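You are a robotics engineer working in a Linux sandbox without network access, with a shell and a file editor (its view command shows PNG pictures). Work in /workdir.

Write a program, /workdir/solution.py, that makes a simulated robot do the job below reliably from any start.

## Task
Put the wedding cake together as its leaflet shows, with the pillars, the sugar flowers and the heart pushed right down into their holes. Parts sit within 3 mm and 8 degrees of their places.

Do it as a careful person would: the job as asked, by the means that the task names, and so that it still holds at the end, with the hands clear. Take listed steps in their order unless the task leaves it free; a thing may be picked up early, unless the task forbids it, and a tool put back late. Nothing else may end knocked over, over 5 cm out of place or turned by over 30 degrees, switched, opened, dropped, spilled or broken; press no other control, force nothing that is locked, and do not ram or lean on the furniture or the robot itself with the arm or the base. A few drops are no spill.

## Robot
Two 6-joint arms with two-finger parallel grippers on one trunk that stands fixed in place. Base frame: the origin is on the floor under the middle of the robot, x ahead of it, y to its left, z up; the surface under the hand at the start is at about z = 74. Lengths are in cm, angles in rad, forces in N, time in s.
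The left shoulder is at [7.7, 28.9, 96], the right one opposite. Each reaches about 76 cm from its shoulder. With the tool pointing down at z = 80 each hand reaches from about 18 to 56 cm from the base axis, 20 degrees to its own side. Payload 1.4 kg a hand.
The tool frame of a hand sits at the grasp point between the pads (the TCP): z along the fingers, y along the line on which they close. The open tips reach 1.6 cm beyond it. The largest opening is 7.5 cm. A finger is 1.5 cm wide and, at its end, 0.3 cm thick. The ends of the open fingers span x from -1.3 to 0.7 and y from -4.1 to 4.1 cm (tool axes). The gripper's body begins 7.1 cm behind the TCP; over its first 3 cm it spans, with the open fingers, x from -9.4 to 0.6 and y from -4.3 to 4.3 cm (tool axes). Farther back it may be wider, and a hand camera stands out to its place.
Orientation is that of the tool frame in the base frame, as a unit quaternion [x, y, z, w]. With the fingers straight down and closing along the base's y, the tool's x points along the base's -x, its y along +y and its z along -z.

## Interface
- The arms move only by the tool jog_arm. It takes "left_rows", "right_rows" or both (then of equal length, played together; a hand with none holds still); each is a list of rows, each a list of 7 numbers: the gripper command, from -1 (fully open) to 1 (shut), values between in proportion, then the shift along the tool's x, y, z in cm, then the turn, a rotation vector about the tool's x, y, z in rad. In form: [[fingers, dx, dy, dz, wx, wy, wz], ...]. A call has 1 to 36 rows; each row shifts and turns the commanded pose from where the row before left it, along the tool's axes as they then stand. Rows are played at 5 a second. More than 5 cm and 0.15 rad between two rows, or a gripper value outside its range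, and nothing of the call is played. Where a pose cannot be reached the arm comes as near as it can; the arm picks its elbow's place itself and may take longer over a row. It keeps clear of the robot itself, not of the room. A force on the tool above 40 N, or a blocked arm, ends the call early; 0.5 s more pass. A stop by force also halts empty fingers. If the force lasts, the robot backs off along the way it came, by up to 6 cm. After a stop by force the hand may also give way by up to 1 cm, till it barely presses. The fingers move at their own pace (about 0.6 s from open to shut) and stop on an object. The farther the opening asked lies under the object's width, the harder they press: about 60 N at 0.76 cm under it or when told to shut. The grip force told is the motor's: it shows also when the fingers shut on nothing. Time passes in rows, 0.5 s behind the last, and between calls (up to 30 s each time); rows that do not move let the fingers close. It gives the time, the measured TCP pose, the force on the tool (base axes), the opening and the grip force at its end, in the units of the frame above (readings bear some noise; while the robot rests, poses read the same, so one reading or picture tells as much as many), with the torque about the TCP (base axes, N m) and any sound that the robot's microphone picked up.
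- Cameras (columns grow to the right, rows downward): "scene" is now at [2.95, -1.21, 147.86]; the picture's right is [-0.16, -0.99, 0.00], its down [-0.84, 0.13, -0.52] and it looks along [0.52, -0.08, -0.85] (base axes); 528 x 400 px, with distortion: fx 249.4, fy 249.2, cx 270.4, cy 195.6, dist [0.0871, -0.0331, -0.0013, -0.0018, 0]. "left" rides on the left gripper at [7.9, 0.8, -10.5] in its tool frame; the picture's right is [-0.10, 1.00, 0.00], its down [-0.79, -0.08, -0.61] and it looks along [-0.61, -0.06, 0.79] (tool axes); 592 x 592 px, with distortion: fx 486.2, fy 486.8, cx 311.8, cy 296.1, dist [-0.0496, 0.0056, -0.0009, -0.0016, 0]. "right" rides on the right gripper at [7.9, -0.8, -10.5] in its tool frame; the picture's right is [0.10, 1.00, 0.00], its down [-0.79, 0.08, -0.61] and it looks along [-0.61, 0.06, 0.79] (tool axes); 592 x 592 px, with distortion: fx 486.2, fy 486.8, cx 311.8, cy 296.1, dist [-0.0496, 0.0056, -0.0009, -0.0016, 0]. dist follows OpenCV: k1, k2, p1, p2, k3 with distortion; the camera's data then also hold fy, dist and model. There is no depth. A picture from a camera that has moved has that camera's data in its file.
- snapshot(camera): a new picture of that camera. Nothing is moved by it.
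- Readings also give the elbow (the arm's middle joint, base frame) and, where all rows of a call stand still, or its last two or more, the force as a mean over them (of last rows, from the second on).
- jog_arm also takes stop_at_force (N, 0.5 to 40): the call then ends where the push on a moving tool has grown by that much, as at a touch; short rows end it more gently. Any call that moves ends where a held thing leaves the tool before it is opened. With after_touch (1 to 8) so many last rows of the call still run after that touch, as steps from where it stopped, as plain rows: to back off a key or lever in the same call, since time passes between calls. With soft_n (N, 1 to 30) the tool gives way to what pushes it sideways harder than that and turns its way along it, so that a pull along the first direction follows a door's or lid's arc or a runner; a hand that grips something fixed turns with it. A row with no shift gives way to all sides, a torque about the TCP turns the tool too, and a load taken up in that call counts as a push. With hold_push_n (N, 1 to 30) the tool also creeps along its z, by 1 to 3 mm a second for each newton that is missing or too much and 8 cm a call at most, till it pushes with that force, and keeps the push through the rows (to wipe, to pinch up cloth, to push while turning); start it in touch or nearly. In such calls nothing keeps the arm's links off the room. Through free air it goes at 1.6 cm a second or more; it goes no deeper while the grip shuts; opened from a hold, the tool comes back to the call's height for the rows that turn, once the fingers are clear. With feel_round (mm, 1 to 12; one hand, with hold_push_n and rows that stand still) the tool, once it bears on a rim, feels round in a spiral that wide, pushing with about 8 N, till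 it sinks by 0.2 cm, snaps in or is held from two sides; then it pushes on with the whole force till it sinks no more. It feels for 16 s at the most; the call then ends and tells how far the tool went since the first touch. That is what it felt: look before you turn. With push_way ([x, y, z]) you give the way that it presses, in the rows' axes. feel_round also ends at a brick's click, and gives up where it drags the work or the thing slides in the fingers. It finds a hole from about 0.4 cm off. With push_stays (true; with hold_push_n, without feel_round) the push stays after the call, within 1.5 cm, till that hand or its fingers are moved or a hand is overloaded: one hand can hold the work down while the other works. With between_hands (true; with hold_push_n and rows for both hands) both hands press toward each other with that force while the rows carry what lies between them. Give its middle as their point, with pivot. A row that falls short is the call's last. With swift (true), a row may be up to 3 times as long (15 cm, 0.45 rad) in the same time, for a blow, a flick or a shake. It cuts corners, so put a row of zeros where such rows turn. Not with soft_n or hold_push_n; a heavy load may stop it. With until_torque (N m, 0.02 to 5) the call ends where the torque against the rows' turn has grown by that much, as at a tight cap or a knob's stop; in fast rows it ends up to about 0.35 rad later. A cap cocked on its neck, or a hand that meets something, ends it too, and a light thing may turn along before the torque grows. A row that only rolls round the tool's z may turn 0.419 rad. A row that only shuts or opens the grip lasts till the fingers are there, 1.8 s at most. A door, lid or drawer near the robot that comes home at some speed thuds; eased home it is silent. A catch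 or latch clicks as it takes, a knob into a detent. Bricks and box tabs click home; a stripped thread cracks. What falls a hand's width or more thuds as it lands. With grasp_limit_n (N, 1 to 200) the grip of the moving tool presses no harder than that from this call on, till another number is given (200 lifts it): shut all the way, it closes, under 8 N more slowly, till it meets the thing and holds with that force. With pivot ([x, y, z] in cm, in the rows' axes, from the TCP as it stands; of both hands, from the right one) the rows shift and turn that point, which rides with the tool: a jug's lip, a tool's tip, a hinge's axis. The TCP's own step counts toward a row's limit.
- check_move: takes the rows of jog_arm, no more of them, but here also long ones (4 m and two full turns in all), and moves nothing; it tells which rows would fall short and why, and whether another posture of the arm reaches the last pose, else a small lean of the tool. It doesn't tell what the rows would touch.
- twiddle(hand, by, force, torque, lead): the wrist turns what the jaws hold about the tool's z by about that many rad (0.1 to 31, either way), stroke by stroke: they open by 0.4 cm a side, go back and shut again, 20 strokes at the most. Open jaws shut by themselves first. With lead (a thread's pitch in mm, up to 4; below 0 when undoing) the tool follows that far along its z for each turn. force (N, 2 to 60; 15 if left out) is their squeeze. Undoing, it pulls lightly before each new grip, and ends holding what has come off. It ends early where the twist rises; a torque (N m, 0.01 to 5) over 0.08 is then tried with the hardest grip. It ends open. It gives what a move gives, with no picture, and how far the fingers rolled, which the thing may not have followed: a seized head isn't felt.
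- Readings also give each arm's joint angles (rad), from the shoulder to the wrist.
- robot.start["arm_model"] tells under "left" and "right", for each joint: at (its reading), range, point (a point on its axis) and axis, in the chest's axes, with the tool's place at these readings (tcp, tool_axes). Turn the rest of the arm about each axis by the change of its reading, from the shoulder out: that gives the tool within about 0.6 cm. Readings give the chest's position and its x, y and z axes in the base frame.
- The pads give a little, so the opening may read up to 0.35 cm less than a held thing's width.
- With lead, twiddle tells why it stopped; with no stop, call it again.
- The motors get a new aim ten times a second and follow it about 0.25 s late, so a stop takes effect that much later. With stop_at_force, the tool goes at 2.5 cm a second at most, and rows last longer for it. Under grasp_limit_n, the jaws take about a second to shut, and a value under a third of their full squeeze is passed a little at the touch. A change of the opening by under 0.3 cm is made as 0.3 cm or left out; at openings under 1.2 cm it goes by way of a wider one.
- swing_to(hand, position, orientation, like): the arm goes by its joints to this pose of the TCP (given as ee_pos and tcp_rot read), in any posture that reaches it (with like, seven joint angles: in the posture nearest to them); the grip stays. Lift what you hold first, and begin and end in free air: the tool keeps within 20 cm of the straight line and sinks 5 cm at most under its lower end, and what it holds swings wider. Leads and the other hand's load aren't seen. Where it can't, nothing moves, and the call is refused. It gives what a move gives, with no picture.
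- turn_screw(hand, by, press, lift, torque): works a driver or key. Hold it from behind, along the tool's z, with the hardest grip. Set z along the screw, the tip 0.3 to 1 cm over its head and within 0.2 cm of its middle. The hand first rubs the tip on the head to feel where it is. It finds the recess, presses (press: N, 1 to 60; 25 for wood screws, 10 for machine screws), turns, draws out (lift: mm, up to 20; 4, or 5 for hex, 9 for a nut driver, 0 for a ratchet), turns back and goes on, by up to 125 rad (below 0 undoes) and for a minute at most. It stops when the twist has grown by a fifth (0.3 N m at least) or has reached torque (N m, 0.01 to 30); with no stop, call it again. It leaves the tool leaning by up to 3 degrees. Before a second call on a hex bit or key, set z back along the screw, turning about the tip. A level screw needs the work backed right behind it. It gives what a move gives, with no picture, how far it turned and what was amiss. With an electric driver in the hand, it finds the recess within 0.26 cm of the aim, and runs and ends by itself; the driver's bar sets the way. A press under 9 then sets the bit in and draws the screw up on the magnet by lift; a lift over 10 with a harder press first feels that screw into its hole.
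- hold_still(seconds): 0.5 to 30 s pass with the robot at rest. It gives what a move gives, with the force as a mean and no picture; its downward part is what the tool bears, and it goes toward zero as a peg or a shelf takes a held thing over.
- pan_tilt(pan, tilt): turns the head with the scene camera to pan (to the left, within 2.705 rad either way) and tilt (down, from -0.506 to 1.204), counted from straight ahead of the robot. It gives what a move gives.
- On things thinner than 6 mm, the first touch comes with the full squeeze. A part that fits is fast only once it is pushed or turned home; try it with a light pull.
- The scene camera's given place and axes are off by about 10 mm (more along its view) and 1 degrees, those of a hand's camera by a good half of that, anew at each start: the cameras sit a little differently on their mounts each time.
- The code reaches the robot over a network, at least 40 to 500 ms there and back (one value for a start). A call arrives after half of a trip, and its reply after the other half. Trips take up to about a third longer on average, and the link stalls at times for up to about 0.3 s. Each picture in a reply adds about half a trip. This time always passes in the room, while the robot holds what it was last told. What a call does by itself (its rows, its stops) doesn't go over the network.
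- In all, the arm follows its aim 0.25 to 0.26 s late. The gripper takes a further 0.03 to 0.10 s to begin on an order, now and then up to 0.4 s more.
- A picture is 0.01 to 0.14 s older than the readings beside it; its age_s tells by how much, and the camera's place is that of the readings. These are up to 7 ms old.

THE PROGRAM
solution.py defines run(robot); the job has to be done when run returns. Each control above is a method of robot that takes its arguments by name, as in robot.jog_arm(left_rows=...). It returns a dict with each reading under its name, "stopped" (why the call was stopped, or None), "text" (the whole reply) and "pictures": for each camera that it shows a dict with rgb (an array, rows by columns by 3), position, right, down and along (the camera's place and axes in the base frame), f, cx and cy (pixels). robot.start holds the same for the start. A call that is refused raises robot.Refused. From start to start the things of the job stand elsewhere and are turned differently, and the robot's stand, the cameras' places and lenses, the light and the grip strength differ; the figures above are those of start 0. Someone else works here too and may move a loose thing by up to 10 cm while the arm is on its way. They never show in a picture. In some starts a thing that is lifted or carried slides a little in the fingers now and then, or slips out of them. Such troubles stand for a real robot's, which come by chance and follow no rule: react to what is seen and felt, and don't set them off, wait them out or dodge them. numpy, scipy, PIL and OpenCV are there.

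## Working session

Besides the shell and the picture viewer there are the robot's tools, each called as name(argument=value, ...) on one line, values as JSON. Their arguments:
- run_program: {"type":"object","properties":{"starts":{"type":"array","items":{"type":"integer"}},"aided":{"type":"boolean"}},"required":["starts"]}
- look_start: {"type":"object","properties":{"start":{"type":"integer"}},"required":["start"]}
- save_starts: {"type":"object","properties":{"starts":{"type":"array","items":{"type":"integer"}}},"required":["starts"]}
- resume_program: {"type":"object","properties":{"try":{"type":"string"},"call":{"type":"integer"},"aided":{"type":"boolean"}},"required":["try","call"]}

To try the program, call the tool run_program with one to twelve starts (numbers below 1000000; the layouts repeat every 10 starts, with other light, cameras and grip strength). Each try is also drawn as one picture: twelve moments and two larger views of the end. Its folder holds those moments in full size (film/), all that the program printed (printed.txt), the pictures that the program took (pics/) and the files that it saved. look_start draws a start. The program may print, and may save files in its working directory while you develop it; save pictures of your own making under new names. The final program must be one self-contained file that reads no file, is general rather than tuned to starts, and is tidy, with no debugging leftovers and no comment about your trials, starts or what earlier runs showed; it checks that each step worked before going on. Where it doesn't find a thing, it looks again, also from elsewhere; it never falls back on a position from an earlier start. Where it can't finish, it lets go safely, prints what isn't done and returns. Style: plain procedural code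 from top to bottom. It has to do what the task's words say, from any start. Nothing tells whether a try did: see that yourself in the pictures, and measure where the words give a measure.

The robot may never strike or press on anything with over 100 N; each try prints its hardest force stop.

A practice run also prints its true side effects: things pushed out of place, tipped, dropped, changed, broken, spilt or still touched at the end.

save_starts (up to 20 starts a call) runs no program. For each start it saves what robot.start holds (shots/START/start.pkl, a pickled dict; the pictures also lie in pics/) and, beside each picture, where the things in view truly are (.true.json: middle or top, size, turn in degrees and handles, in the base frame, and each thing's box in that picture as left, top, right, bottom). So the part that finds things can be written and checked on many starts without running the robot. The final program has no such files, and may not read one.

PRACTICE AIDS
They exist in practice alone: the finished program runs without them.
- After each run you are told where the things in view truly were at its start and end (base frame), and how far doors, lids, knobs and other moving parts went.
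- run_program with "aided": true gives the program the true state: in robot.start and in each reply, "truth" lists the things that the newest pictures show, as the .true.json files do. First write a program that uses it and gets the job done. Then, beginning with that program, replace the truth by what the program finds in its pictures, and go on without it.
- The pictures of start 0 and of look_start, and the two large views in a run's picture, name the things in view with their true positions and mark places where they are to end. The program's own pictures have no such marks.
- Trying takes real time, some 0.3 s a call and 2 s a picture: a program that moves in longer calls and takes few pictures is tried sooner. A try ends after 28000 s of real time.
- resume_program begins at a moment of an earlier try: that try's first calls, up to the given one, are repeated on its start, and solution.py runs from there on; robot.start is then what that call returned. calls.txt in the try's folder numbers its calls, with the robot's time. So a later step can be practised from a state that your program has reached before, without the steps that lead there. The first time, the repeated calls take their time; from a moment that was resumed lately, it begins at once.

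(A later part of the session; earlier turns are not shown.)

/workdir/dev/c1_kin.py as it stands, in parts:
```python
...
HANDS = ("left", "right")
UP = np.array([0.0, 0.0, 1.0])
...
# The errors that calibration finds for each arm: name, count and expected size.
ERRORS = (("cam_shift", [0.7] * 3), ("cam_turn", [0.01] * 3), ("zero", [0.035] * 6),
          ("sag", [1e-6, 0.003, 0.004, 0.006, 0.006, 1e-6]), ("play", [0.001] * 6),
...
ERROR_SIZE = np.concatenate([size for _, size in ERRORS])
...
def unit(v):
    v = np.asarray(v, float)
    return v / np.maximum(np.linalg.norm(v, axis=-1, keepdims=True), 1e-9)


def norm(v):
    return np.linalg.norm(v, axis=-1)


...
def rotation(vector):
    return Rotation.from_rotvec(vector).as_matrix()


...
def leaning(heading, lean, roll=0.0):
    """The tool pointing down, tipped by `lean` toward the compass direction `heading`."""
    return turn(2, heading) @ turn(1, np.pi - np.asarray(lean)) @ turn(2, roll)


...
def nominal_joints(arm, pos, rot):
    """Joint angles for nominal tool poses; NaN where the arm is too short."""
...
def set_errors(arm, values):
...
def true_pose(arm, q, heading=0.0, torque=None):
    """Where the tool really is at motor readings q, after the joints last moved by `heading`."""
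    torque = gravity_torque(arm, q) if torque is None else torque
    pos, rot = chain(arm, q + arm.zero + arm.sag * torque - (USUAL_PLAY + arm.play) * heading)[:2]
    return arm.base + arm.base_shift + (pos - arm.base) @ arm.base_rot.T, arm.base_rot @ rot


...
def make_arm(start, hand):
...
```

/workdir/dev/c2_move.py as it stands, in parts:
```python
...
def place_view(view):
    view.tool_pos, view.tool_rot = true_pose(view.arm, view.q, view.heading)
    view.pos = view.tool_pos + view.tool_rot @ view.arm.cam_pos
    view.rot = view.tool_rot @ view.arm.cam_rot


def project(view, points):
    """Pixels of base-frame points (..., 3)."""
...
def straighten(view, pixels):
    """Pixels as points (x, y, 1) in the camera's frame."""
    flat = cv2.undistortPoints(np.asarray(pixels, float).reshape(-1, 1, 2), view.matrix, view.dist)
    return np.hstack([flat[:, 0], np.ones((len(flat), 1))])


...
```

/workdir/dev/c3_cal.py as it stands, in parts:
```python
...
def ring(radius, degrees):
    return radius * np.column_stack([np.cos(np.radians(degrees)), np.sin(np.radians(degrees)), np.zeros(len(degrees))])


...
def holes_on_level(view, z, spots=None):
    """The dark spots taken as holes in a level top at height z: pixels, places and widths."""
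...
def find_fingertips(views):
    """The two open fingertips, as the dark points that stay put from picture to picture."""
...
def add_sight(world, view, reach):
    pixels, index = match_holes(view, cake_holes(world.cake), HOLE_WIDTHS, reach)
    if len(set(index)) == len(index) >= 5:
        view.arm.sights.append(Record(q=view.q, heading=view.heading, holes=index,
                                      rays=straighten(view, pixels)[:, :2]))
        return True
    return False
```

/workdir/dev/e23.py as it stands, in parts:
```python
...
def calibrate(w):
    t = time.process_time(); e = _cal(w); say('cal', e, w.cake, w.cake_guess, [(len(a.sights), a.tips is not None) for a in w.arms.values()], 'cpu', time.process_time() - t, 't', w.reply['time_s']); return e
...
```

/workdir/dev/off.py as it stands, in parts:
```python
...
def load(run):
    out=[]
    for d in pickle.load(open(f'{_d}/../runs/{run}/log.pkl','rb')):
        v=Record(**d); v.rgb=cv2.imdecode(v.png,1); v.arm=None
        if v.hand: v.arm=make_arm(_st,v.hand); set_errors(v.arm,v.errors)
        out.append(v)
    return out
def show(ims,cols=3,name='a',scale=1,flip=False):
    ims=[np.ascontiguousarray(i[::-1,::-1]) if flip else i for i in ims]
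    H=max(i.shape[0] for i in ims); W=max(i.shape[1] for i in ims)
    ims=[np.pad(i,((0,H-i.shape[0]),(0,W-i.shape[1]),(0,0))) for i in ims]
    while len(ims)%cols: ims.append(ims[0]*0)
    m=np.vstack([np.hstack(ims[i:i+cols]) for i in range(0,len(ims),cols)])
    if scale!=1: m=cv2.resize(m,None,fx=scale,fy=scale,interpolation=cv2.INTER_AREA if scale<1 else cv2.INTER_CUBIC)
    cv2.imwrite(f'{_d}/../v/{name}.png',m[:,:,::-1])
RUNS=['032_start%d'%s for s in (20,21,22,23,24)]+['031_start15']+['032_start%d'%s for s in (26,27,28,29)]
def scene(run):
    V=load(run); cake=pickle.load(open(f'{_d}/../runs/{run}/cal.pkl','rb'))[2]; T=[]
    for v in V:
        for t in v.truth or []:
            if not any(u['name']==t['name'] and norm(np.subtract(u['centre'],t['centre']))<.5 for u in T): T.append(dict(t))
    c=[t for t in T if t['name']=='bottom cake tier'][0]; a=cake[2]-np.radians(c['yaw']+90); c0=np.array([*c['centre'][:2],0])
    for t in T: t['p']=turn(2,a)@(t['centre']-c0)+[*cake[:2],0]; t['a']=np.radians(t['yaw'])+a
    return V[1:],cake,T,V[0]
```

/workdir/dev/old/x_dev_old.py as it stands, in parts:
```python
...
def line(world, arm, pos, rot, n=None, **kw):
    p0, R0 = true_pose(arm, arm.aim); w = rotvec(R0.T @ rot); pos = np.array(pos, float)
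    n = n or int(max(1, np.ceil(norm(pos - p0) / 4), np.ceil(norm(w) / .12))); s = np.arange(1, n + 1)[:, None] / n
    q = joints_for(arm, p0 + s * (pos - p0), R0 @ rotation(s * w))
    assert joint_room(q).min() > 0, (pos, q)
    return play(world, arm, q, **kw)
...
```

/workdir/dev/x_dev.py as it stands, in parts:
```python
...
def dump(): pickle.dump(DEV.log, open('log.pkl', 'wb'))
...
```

```bash
cd /workdir; dev/o <<'E'
for run in RUNS:
    a,b,cake=pickle.load(open(f'runs/{run}/cal.pkl','rb'))
    for h,e in zip(HANDS,(a,b)):
        arm=make_arm(_st,h); set_errors(arm,e); out=[]
        for p,l in (([45,0,86],.5),([35,30*arm.side,77],.3),([55,35*arm.side,77],.6)):
            q=nominal_joints(arm,np.array(p,float),leaning(np.arctan2(p[1]-30*arm.side,p[0]-6),l)); out.append(true_pose(arm,q)[0]-p)
        print(run[-2:],h[0],np.round(np.degrees(arm.zero),1),np.round(np.ravel(out),1),arm.cam_shift.round(1),arm.base_shift.round(1))
E
```

```text
20 l [ 0.6  0.8 -1.1  1.   0.2 -2.1] [-0.1  0.7 -0.6 -0.1  0.4 -0.  -0.3  0.6 -0.2] [0.2 0.  0.3] [0.  0.1 0.1]
20 r [-0.2  0.4 -0.5 -0.4 -2.  -2.3] [ 0.1  0.1 -0.2  0.3  0.   0.1  0.2 -0.1  0.1] [-0.8  0.3  0.4] [-0.  -0.2  0. ]
21 l [-0.6  0.3 -0.8 -2.   1.2 -2.7] [ 0.1 -1.1  0.   1.2 -0.5  0.2  1.1 -0.6  0.5] [ 0.3 -0.4  0.4] [-0.   0.2 -0. ]
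21 r [-0.2 -0.7  0.5 -1.3  1.4  1.4] [ 0.6 -0.4  0.   0.5 -0.7  0.2  0.4 -0.8  0.4] [-0.2 -0.6  0.8] [ 0.  -0.2 -0.2]
22 l [-0.6 -0.2 -0.7  1.4 -2.  -2.9] [-0.6  0.7 -0.7 -0.5  0.4  0.1 -0.7  0.1 -0.2] [ 0.4 -0.5 -0. ] [-0.   0.1 -0.1]
22 r [-0.1 -0.1 -0.4  1.2 -0.5  0.8] [-0.6 -0.6 -0.4 -0.6 -0.1  0.  -0.6 -0.  -0.2] [-0.7  0.2  0.2] [ 0.  -0.1 -0. ]
23 l [-0.2  0.3 -0.  -0.1  0.4 -0.3] [-0.  -0.4 -0.1  0.1 -0.3 -0.2  0.2 -0.3 -0.1] [ 0.   0.2 -0.2] [-0.  -0.1 -0.1]
23 r [-0.2 -0.1 -0.5  0.5  0.6 -4.1] [ 0.3 -0.7 -0.3  0.  -0.6  0.1 -0.1 -0.7  0.1] [ 0.2  0.6 -0.2] [ 0.   0.1 -0.1]
24 l [ 0.5  0.   0.2  0.4  0.1 -2.6] [-0.2  0.5 -0.4 -0.4  0.2 -0.  -0.4  0.3 -0.1] [-0.2  0.3 -0.5] [ 0.   0.1 -0. ]
24 r [-0.5  0.2 -0.1  0.5 -0.7  2.8] [-0.3 -0.4 -0.5 -0.4 -0.   0.1 -0.5 -0.2 -0.3] [ 0.3  0.1 -0.8] [-0.  -0.1  0.3]
15 l [-2.7 -0.6  1.  -4.1 -1.   1.3] [-0.3 -2.3  0.6  1.2 -0.9  0.5  1.3 -1.8  1. ] [-0.2  0.2  0.3] [-0.1  0.   0.1]
15 r [-3.1 -0.4 -0.1  2.7 -2.  -3.3] [ 0.2 -2.9 -0.8 -1.3 -1.3 -0.2 -1.6 -2.3 -0.6] [0.1 0.1 0.1] [ 0.1 -0.  -0.2]
26 l [-0.6  0.2 -0.3  1.6 -0.3  1.4] [-0.6  0.3 -0.5 -0.5  0.1 -0.2 -0.5 -0.1 -0.4] [-0.4 -0.   0.7] [-0.   0.1 -0.2]
26 r [-0.3  0.6 -3.2  2.8  0.1  1.5] [-0.6 -1.  -0.8 -0.3 -0.4  0.1 -0.7 -0.5 -0.3] [-0.2  0.3  0.1] [ 0.  -0.1 -0.1]
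27 l [-0.2 -0.2 -0.  -0.9  0.5 -2.7] [-0.1 -0.4 -0.2  0.4 -0.2  0.2  0.3 -0.2  0.3] [0.6 0.9 0.2] [-0.  0.  0.]
27 r [-0.8 -0.1  1.4 -0.3 -0.7 -1.6] [ 0.2 -0.7 -0.3 -0.4 -0.4  0.  -0.4 -0.6 -0. ] [ 0.4  0.  -0.6] [ 0.  -0.   0.1]
28 l [ 0.9  0.2 -0.8  0.9 -1.3  2.4] [ 0.4  1.4 -0.5 -0.3  0.9 -0.  -0.6  1.2 -0.3] [-0.4 -0.  -0.2] [ 0.  -0.1 -0.1]
28 r [ 0.8  1.   0.4 -1.1  0.1  0.7] [-0.   0.9 -0.   0.3  0.4 -0.   0.5  0.7  0.2] [-0.6  0.8  1. ] [-0.   0.1  0.1]
29 l [-2.2  0.5  0.1 -6.   0.7  2.5] [ 0.6 -2.8  0.8  2.3 -1.   0.7  2.3 -1.6  1.5] [-0.3 -0.8  0.2] [-0.1 -0.   0.3]
29 r [-2.8  0.1  0.9  0.8  0.1 -0.7] [ 1.  -2.4 -0.5 -0.8 -1.5 -0.1 -1.  -2.4 -0.4] [ 0.9 -0.4 -0.8] [0.1 0.  0.1]
```

```bash
cd /workdir; cat >> dev/off.py <<'E'
import json
def pic_views(run, arms):
    out=[]; last={}
    for f in sorted(_g.glob(f'{_d}/../runs/{run}/pics/*.png')):
        h=f.split('_')[-1][:-4]
        if h=='scene' or '/000_' in f: continue
        d=json.load(open(f[:-4]+'.json')); arm=arms[h]
        v=Record(arm=arm,file=f,rgb=cv2.imread(f)[:,:,::-1],dist=np.array(d['dist'],float),matrix=np.array([[d['f'],0,d['cx']],[0,d['fy'],d['cy']],[0,0,1]]),pos=np.array(d['position']),rot=np.column_stack([d['right'],d['down'],d['along']]),gap=7.5)
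        rot=v.rot@arm.mount_rot.T; v.q=nominal_joints(arm,v.pos-rot@arm.mount_pos,rot); v.heading=np.sign(v.q-last.get(h,v.q)); last[h]=v.q; place_view(v); out.append(v)
    return out
E
dev/o <<'E'
D={}
for run in RUNS:
    a,b,cake=pickle.load(open(f'runs/{run}/cal.pkl','rb')); arms={h:make_arm(_st,h) for h in HANDS}
    set_errors(arms['left'],a); set_errors(arms['right'],b); w=Record(cake=cake,arms=arms)
    V=pic_views(run,arms); n=len(load(run))-1; cal=V[1:-n]
    for h in HANDS:
        vs=[v for v in cal if v.arm.name==h][-12:]
        for v in vs: add_sight(w,v,1.5)
        arms[h].tips=find_fingertips(vs)
    T=scene(run)[2]; c=[t for t in T if t['name']=='bottom cake tier'][0]
    # pillar tops seen in the survey as checks
    chk=[]
    for v in V[-n:]:
        px,pl,wd=holes_on_level(v,87.0)
        for t in T:
            if t['name']=='cake pillar' and len(pl):
                i=norm(pl-t['p']*[1,1,0]-[0,0,87]).argmin()
                if norm(pl[i]-t['p']*[1,1,0]-[0,0,87])<1.8: chk.append((v.arm.name,v.q,v.heading,straighten(v,px[i:i+1])[0],np.array([*t['centre'][:2],87.])))
    D[run]=dict(sights={h:arms[h].sights for h in HANDS},tips={h:arms[h].tips for h in HANDS},true=np.array([*c['centre'][:2],np.radians(c['yaw']+90)]),chk=chk)
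    print(run,[len(arms[h].sights) for h in HANDS],len(chk))
pickle.dump(D,open('dev/old/calD.pkl','wb'))
E
cat > dev/old/cal6.py <<'E'
D=pickle.load(open('/workdir/dev/old/calD.pkl','rb'))
BASE=ERRORS
def trial(label, zero, tool_turn, tool_shift, fixed=False, verbose=False):
    global ERRORS, ERROR_SIZE, true_pose
    ERRORS=tuple((n,zero if n=='zero' else s) for n,s in BASE)+(('tool_turn',[tool_turn]*3),('tool_shift',[tool_shift]*3)); ERROR_SIZE=np.concatenate([s for _,s in ERRORS])
    def true_pose(arm,q,heading=0.,torque=None):
        p,r=_tp(arm,q,heading,torque); return p+r@arm.tool_shift, r@rotation(arm.tool_turn)
    res=[]
    for run,d in D.items():
        arms={h:make_arm(_st,h) for h in HANDS}
        for h in HANDS: arms[h].sights=d['sights'][h]; arms[h].tips=d['tips'][h]
        w=Record(arms=arms,cake=d['true']+[1,-1,.02],cake_guess=d['true']+[1,-1,.02],reply=None)
        if fixed:
            global cake_holes
            cake_holes=lambda c,t=d['true']:_ch(t)
        e=calibrate(w); cake_holes=_ch; m=[]
        for h,q,hd,ray,P in d['chk']:
            p,r=true_pose(arms[h],q,hd); o=p+r@arms[h].cam_pos; u=unit(r@arms[h].cam_rot@ray); m.append(norm(np.cross(u,P-o)))
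        res.append([e,norm((w.cake-d['true'])[:2]),np.mean(m or [0])])
        if verbose:
            for a in arms.values(): print(run[-2:],a.name[0],np.degrees(a.zero).round(1),np.degrees(a.tool_turn).round(1),a.tool_shift.round(1),a.cam_shift.round(1),round(e,2))
    res=np.array(res); print(label,'resid',res[:,0].mean().round(2),'cake',res[:,1].round(1),'chk',res[:,2].round(1))
_tp=true_pose; _ch=cake_holes; take_readings=lambda *a:None
E
dev/o <<'E'
exec(open('dev/old/cal6.py').read())
trial('now',[.035]*6,1e-6,1e-6)
trial('fixed',[.035]*6,1e-6,1e-6,True)
trial('tight0',[.006,.01,.02,.04,.03,.04],1e-6,1e-6)
trial('fixed tool',[.01]*6,.04,.3,True,True)
trial('tool',[.006,.006,.01,.01,.01,.02],.04,.3)
E
```

```text
032_start20 [12, 12] 1
032_start21 [12, 12] 1
032_start22 [12, 12] 0
032_start23 [12, 12] 0
032_start24 [12, 12] 0
031_start15 [12, 12] 0
032_start26 [12, 12] 0
032_start27 [12, 12] 1
032_start28 [12, 12] 0
032_start29 [12, 12] 0
now resid 0.92 cake [0.3 1.  0.6 0.5 0.4 1.4 0.5 0.4 0.9 2.1] chk [0.5 2.5 0.  0.  0.  0.  0.  0.5 0.  0. ]
fixed resid 0.93 cake [1.4 1.4 1.4 1.4 1.4 1.4 1.4 1.4 1.4 1.4] chk [0.3 1.2 0.  0.  0.  0.  0.  0.3 0.  0. ]
tight0 resid 0.93 cake [0.2 0.9 0.6 0.4 0.4 0.1 0.6 0.2 0.5 1.1] chk [0.4 2.3 0.  0.  0.  0.  0.  0.3 0.  0. ]
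20 l [ 0.5  0.5 -0.4  0.9  0.2 -0.2] [-0.3 -0.2 -2.2] [-0.  -0.2 -0.2] [0.1 0.1 0.2] 0.82
20 r [-0.1  0.2 -0.1 -0.1 -1.9 -0.2] [-0.1  0.1 -2. ] [ 0.1 -0.2  0. ] [-0.7  0.3  0.5] 0.82
21 l [ 0.2 -0.2 -0.1 -1.8  1.1 -0.2] [-0.3 -0.3 -2.8] [ 0.1 -0.2 -0.1] [ 0.3 -0.3  0.4] 1.05
21 r [ 0.8 -0.3  0.3 -1.5  1.4  0.1] [0.3 0.1 1.3] [ 0.1  0.1 -0.1] [-0.2 -0.6  0.9] 1.05
22 l [-0.3  0.2 -0.1  1.1 -2.  -0.2] [ 0.3 -0.  -2.4] [ 0.  -0.2 -0.1] [ 0.4 -0.5  0. ] 0.9
22 r [-0.2  0.4 -0.2  1.1 -0.5  0.1] [ 0.1 -0.2  0.8] [0. 0. 0.] [-0.8  0.2  0.1] 0.9
23 l [ 0.2  0.1 -0.2  0.   0.3 -0.1] [-0.3  0.1 -0.7] [ 0. -0.  0.] [ 0.1  0.3 -0.2] 0.86
23 r [ 0.4 -0.2 -0.3  0.1  0.7 -0.3] [-0.5  0.4 -4. ] [-0.  -0.4  0. ] [ 0.2  0.6 -0.2] 0.86
24 l [ 0.4  0.1  0.2  0.5  0.1 -0.2] [ 0.3 -0.1 -2.4] [ 0.  -0.1 -0.1] [-0.2  0.2 -0.5] 0.68
24 r [ 0.   0.   0.1  0.8 -0.6  0.3] [0.  0.2 3.4] [-0.   0.3 -0.1] [ 0.3  0.1 -0.7] 0.68
15 l [-0.4 -0.6  0.5 -3.9 -1.1  0.1] [-0.2 -0.2  0.8] [ 0.   0.1 -0.1] [-0.2  0.3  0.3] 0.86
15 r [-0.2 -0.2  0.3  2.4 -1.9 -0.2] [ 0.2  0.1 -2.6] [ 0.  -0.2 -0.2] [0.1 0.1 0.2] 0.86
26 l [ 0.1  0.3 -0.1  1.5 -0.3  0.1] [-0.1  0.5  1.2] [-0.   0.1 -0. ] [-0.4  0.   0.8] 1.34
26 r [-0.4  1.  -0.4  1.8  0.2  0.1] [0.  0.2 0.9] [-0.   0.   0.2] [-0.1  0.3  0.2] 1.34
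27 l [ 0.2 -0.3 -0.1 -0.7  0.4 -0.2] [ 0.2 -0.1 -2.5] [-0.  -0.1 -0.1] [0.6 0.8 0.1] 0.99
27 r [-0.1 -0.   0.3 -0.2 -0.7 -0.1] [-0.6 -0.2 -1.5] [ 0.  -0.2 -0.1] [ 0.4  0.2 -0.6] 0.99
28 l [-0.2  0.4 -0.2  0.6 -1.3  0.2] [-0.2 -0.8  1.8] [0.1 0.2 0. ] [-0.6  0.1 -0.3] 0.81
28 r [ 0.1  0.7  0.1 -0.7  0.1  0.1] [-0.   0.4  0.7] [-0.   0.1 -0.1] [-0.6  0.8  1. ] 0.81
29 l [ 0.3  0.2  0.  -5.7  0.7  0.2] [-0.5 -0.4  1.9] [ 0.   0.1 -0.1] [-0.3 -0.7  0.2] 0.79
29 r [ 0.2  0.1  0.1  1.1  0.2 -0. ] [ 0.2 -0.1 -0.5] [-0.   0.  -0.1] [ 0.8 -0.4 -0.8] 0.79
fixed tool resid 0.91 cake [1.4 1.4 1.4 1.4 1.4 1.4 1.4 1.4 1.4 1.4] chk [0.2 1.3 0.  0.  0.  0.  0.  0.2 0.  0. ]
tool resid 1.06 cake [0.2 0.9 0.6 0.3 0.4 0.1 0.6 0.3 0.4 0.8] chk [0.4 2.3 0.  0.  0.  0.  0.  0.3 0.  0. ]
```

```bash
cd /workdir; sed -i 's/("zero", \[0.035\] \* 6)/("zero", [0.006, 0.008, 0.007, 0.045, 0.03, 0.045])/' dev/c1_kin.py; python3 - <<'E'
p='dev/off.py'; s=open(p).read()
s=s.replace("V=load(run); cake=pickle.load(open(f'{_d}/../runs/{run}/cal.pkl','rb'))[2]; T=[]\n","V=load(run); a,b,cake=pickle.load(open(f'{_d}/../runs/{run}/cal2.pkl','rb')); T=[]\n    for v in V[1:]: set_errors(v.arm,a if v.hand=='left' else b); place_view(v)\n")
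open(p,'w').write(s)
E
dev/o <<'E'
D=pickle.load(open('/workdir/dev/old/calD.pkl','rb')); take_readings=lambda *a:None
for run,d in D.items():
    arms={h:make_arm(_st,h) for h in HANDS}
    for h in HANDS: arms[h].sights=d['sights'][h]; arms[h].tips=d['tips'][h]
    w=Record(arms=arms,cake=d['true']+[1,-1,.02],cake_guess=d['true']+[1,-1,.02],reply=None); e=calibrate(w); print(round(e,2),(w.cake-d['true']).round(2),end=' | ')
    pickle.dump((arms['left'].errors,arms['right'].errors,w.cake),open(f'runs/{run}/cal2.pkl','wb'))
# crops of things
crops=[]
for run in RUNS[:6]:
    V,cake,T,H=scene(run)
    for name in ('pillar collar','sugar rose','sugar rosebud'):
        ts=[t for t in T if t['name']==name]; ts.sort(key=lambda t:-t.get('tilt',0))
        for t in ts[:2 if name=='sugar rose' else 1]:
            c=[]
            for v in V:
                u=project(v,t['p']); d=norm(v.pos-t['p'])
                if 50<u[0]<540 and 50<u[1]<220 or 230<u[0]<390 and 50<u[1]<450:
                    r=int(3.6*486/d); x,y=np.int32(u); im=v.rgb[max(y-r,0):y+r,max(x-r,0):x+r]; c.append(cv2.resize(im,(100,100)))
            c=(c+[np.zeros((100,100,3),np.uint8)]*4)[:4]; crops+=c
show(crops,16,flip=True)
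E
```

```text
0.81 [-0.03  0.22 -0.  ] | 1.15 [ 0.8  -0.47 -0.01] | 0.89 [-0.57  0.27  0.  ] | 0.88 [ 0.05 -0.36 -0.01] | 0.66 [-0.41  0.09 -0.01] | 0.86 [-0.02 -0.08 -0.01] | 1.41 [-0.58  0.02 -0.  ] | 1.01 [ 0.07 -0.24 -0.  ] | 0.84 [0.18 0.43 0.01] | 0.85 [ 0.91 -0.56 -0.02] | 
```

View /workdir/v/a.png

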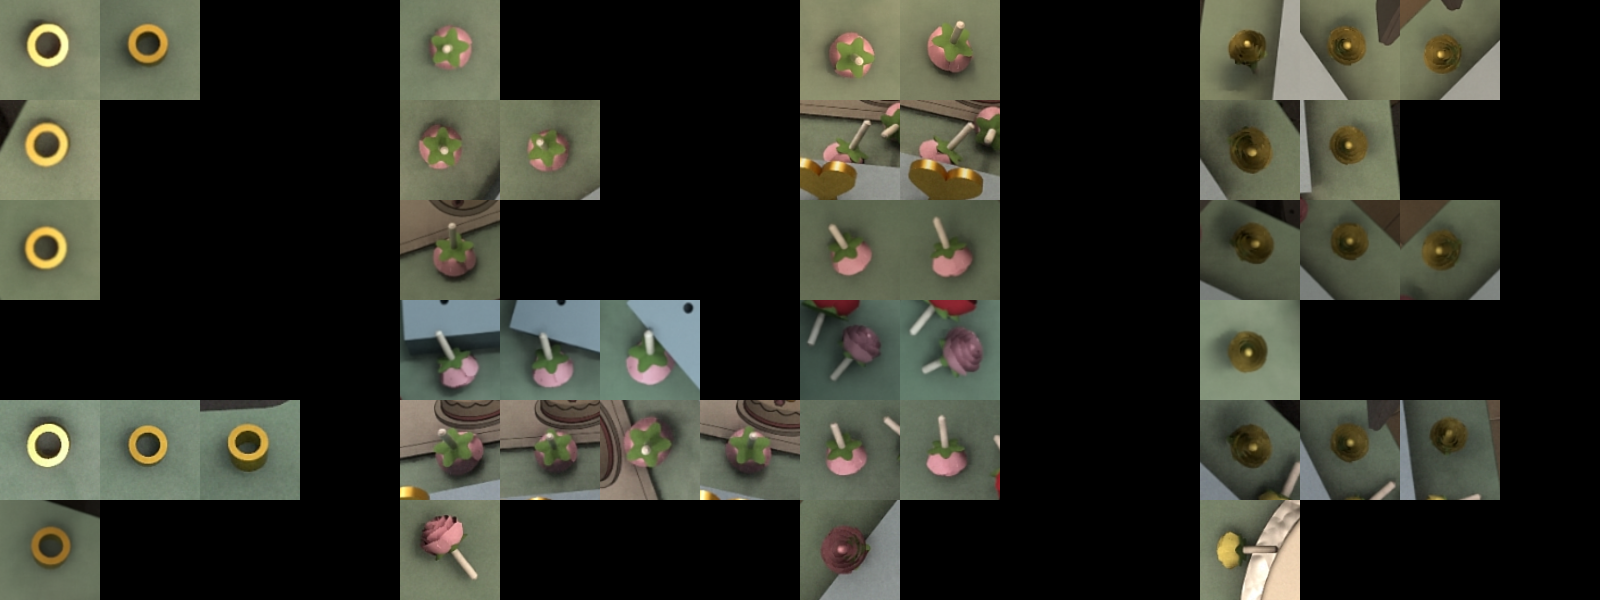

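```bash
cd /workdir; dev/o <<'E'
S={}; 
def add(k,x): S.setdefault(k,[]).append(x.reshape(-1,3))
for run in RUNS:
    V,cake,T,H=scene(run)
    for h in HANDS:
        vs=[v for v in V if v.hand==h]
        px=[]
        for v in vs:
            P=np.stack(np.meshgrid(cake[0]+np.arange(-18,8,.5),cake[1]+np.arange(-45,45,.5),[74.]),-1).reshape(-1,3); u=project(v,P)
            ok=(u[:,0]>5)&(u[:,0]<586)&(u[:,1]>5)&(u[:,1]<210); px.append(v.rgb[u[ok,1].astype(int),u[ok,0].astype(int)])
        px=np.log(np.vstack(px)+4.); c=px-px[:,1:2]; g=(c[:,0]<.02)&(c[:,2]<-.03); tab=np.median(px[g],0); print(run[-2:],h[0],np.exp(tab).round(),round(g.mean(),2),end=' | ')
        for v in vs:
            L=np.log(cv2.GaussianBlur(v.rgb,(0,0),.8)+4.)-tab
            add('all',L[:230:3,::3])
            for t in T:
                k={'sugar rose':'rose','sugar rosebud':'bud','pillar collar':'collar','top cake tier':'cream','cake pillar':'pillar'}.get(t['name'])
                if not k: continue
                up=t.get('tilt',0)<5
                if k in('rose','bud') and not up and t['tilt']<170: continue
                ang=np.arange(0,6.28,.3); ci=np.column_stack([np.cos(ang),np.sin(ang),0*ang])
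                P={'rose':t['p']+[0,0,1.2 if up else -1.]+.7*ci,'bud':t['p']+[0,0,1.2]+.55*ci,'collar':t['p']+[0,0,.8]+1.1*ci,'cream':t['p']+[0,0,2.6]+1.4*ci,'pillar':t['p']+np.outer(np.linspace(-1,4,9),UP)}[k]
                u=project(v,P); ok=(u[:,0]>5)&(u[:,0]<586)&(u[:,1]>5)&(u[:,1]<220)
                add(k if up or k!='rose' else 'calyx',L[u[ok,1].astype(int),u[ok,0].astype(int)])
print()
def xy(L): return np.int32(np.column_stack([(L[:,0]-L[:,1]+.6)*330,(.7-(L[:,2]-L[:,1]))*260]))
ims=[]
A=np.vstack(S['all']); A=A[A.max(1)>-.8]; p=xy(A); ok=(p>=0).all(1)&(p<700).all(1); im=np.zeros((700,700,3)); n=np.zeros((700,700))
np.add.at(im,(p[ok,1],p[ok,0]),np.exp(A[ok]-A[ok].max(1,keepdims=True))*[.85,1,.8]); np.add.at(n,(p[ok,1],p[ok,0]),1)
im=im/np.maximum(n,1)[...,None]*(np.log1p(n)/6+.25*(n>0)).clip(0,1)[...,None]*255; ims.append(im.astype(np.uint8))
im=np.zeros((700,700,3),np.uint8)
for k,c in (('cream',(255,255,255)),('pillar',(150,150,255)),('rose',(255,80,200)),('calyx',(0,200,0)),('bud',(160,160,0)),('collar',(255,150,0))):
    for q in xy(np.vstack(S[k])): cv2.circle(im,tuple(q),1,c,-1)
    L=np.vstack(S[k]); print(k,np.percentile(np.column_stack([L[:,0]-L[:,1],L[:,2]-L[:,1],L.mean(1)]),[5,50,95],axis=0).T.round(2).tolist())
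ims.append(im)
for im in ims:
    for a in np.arange(-.4,1.5,.2): cv2.putText(im,'%.1f'%a,(int((a+.6)*330)-10,695),0,.4,(255,255,255)); cv2.line(im,(int((a+.6)*330),0),(int((a+.6)*330),680),(45,45,45))
    for b in np.arange(-1.8,.7,.2): cv2.putText(im,'%.1f'%b,(0,int((.7-b)*260)),0,.4,(255,255,255)); cv2.line(im,(30,int((.7-b)*260)),(700,int((.7-b)*260)),(45,45,45))
show(ims,2)
E
```

```text
20 l [121. 127. 102.] 0.54 | 20 r [154. 153. 143.] 0.64 | 21 l [141. 144. 114.] 0.48 | 21 r [133. 136. 115.] 0.71 | 22 l [115. 123.  95.] 0.63 | 22 r [110. 115.  93.] 0.59 | 23 l [138. 151. 127.] 0.56 | 23 r [116. 139. 123.] 0.53 | 24 l [124. 139. 121.] 0.55 | 24 r [117. 127. 109.] 0.4 | 15 l [121. 130. 107.] 0.61 | 15 r [108. 115.  94.] 0.36 | 26 l [135. 147. 120.] 0.61 | 26 r [125. 134. 109.] 0.4 | 27 l [161. 166. 135.] 0.75 | 27 r [204. 209. 169.] 0.48 | 28 l [149. 160. 131.] 0.72 | 28 r [124. 133. 108.] 0.39 | 29 l [114. 124.  99.] 0.56 | 29 r [110. 123. 100.] 0.39 | 
cream [[0.05, 0.16, 0.18], [0.04, 0.06, 0.08], [0.31, 0.49, 0.59]]
pillar [[0.11, 0.17, 0.23], [-0.07, -0.02, 0.08], [-0.37, -0.16, 0.4]]
rose [[0.25, 0.54, 0.72], [-0.1, 0.23, 0.32], [-1.69, -1.02, -0.31]]
calyx [[-0.16, 0.03, 0.44], [-0.66, -0.33, 0.16], [-0.54, -0.19, 0.16]]
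bud [[0.08, 0.21, 0.25], [-0.94, -0.65, -0.5], [-1.55, -0.97, -0.42]]
collar [[0.03, 0.17, 0.34], [-0.76, -0.36, 0.08], [-0.6, 0.12, 0.61]]
```

View /workdir/v/a.png

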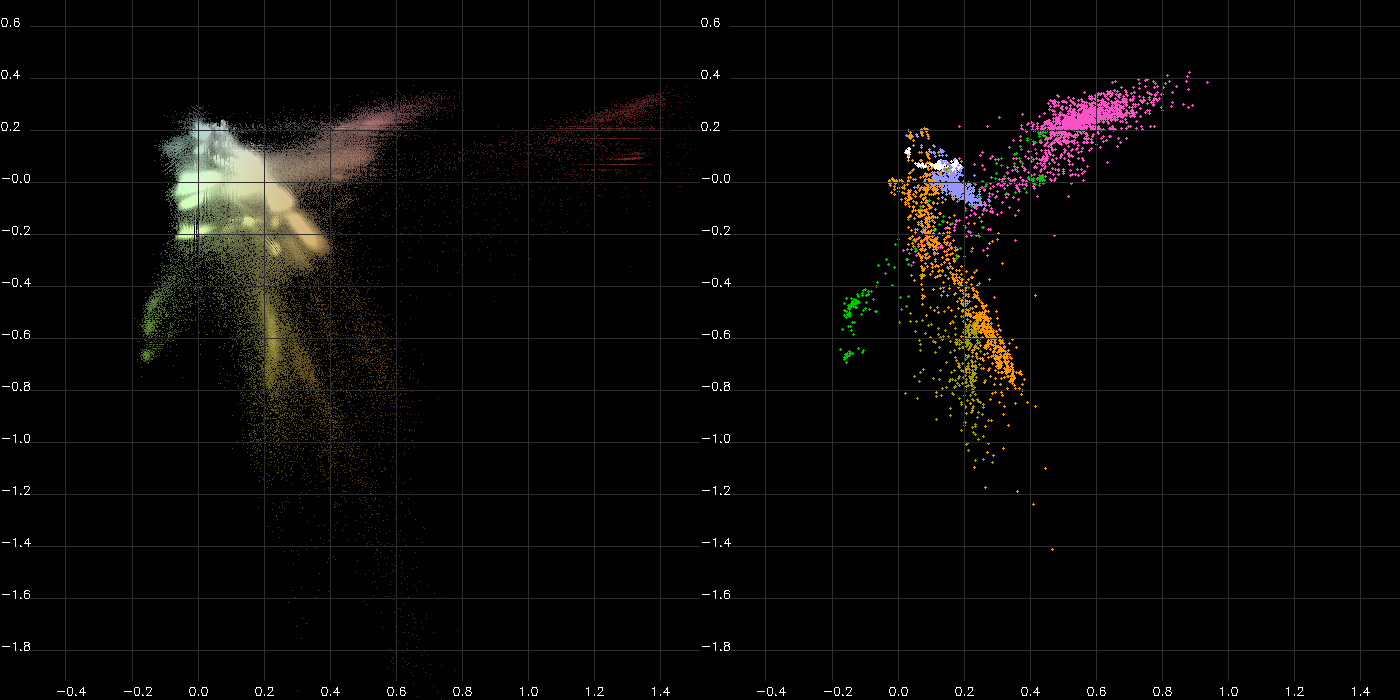

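```bash
cd /workdir; dev/o <<'E'
for run in RUNS[:4]+RUNS[7:8]:
    a,b,cake=pickle.load(open(f'runs/{run}/cal2.pkl','rb')); arms={h:make_arm(_st,h) for h in HANDS}
    set_errors(arms['left'],a); set_errors(arms['right'],b); V=pic_views(run,arms)
    for h in HANDS:
        out=[]
        for v in V:
            if v.arm.name!=h: continue
            P=np.vstack([ring(r,np.arange(90,225,3.)) for r in (13.5,14.5,15.5)]+[ring(r,np.arange(100,170,3.)) for r in (20,25,30,35,40)])+[*cake[:2],74]; u=project(v,P)
            ok=(u[:,0]>5)&(u[:,0]<586)&(u[:,1]>5)&(u[:,1]<220)
            if ok.sum()<25: continue
            L=np.log(v.rgb[u[ok,1].astype(int),u[ok,0].astype(int)]+4.); out.append(np.median(np.column_stack([L[:,0]-L[:,1],L[:,2]-L[:,1],L[:,1]]),0))
        out=np.array(out); print(run[-2:],h[0],len(out),np.percentile(out,[10,50,90],axis=0).T.round(2).tolist())
E
```

```text
20 l 16 [[-0.09, -0.06, -0.04], [-0.23, -0.22, -0.22], [4.7, 4.87, 4.91]]
20 r 7 [[-0.03, -0.02, -0.02], [-0.27, -0.27, -0.25], [4.65, 4.81, 4.86]]
21 l 15 [[-0.07, -0.04, -0.03], [-0.25, -0.24, -0.23], [4.77, 4.94, 5.06]]
21 r 12 [[-0.06, -0.05, -0.04], [-0.25, -0.25, -0.24], [4.62, 4.77, 4.89]]
22 l 15 [[-0.1, -0.08, -0.06], [-0.26, -0.26, -0.25], [4.5, 4.79, 4.84]]
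22 r 9 [[-0.09, -0.09, -0.07], [-0.25, -0.24, -0.23], [4.46, 4.68, 4.82]]
23 l 15 [[-0.14, -0.11, -0.09], [-0.2, -0.19, -0.17], [4.76, 4.98, 5.05]]
23 r 14 [[-0.22, -0.21, -0.19], [-0.14, -0.13, -0.11], [4.55, 4.85, 4.94]]
27 l 19 [[-0.07, -0.04, -0.02], [-0.24, -0.21, -0.2], [4.87, 5.0, 5.13]]
27 r 12 [[-0.05, -0.04, -0.02], [-0.23, -0.21, -0.2], [5.15, 5.33, 5.45]]
```

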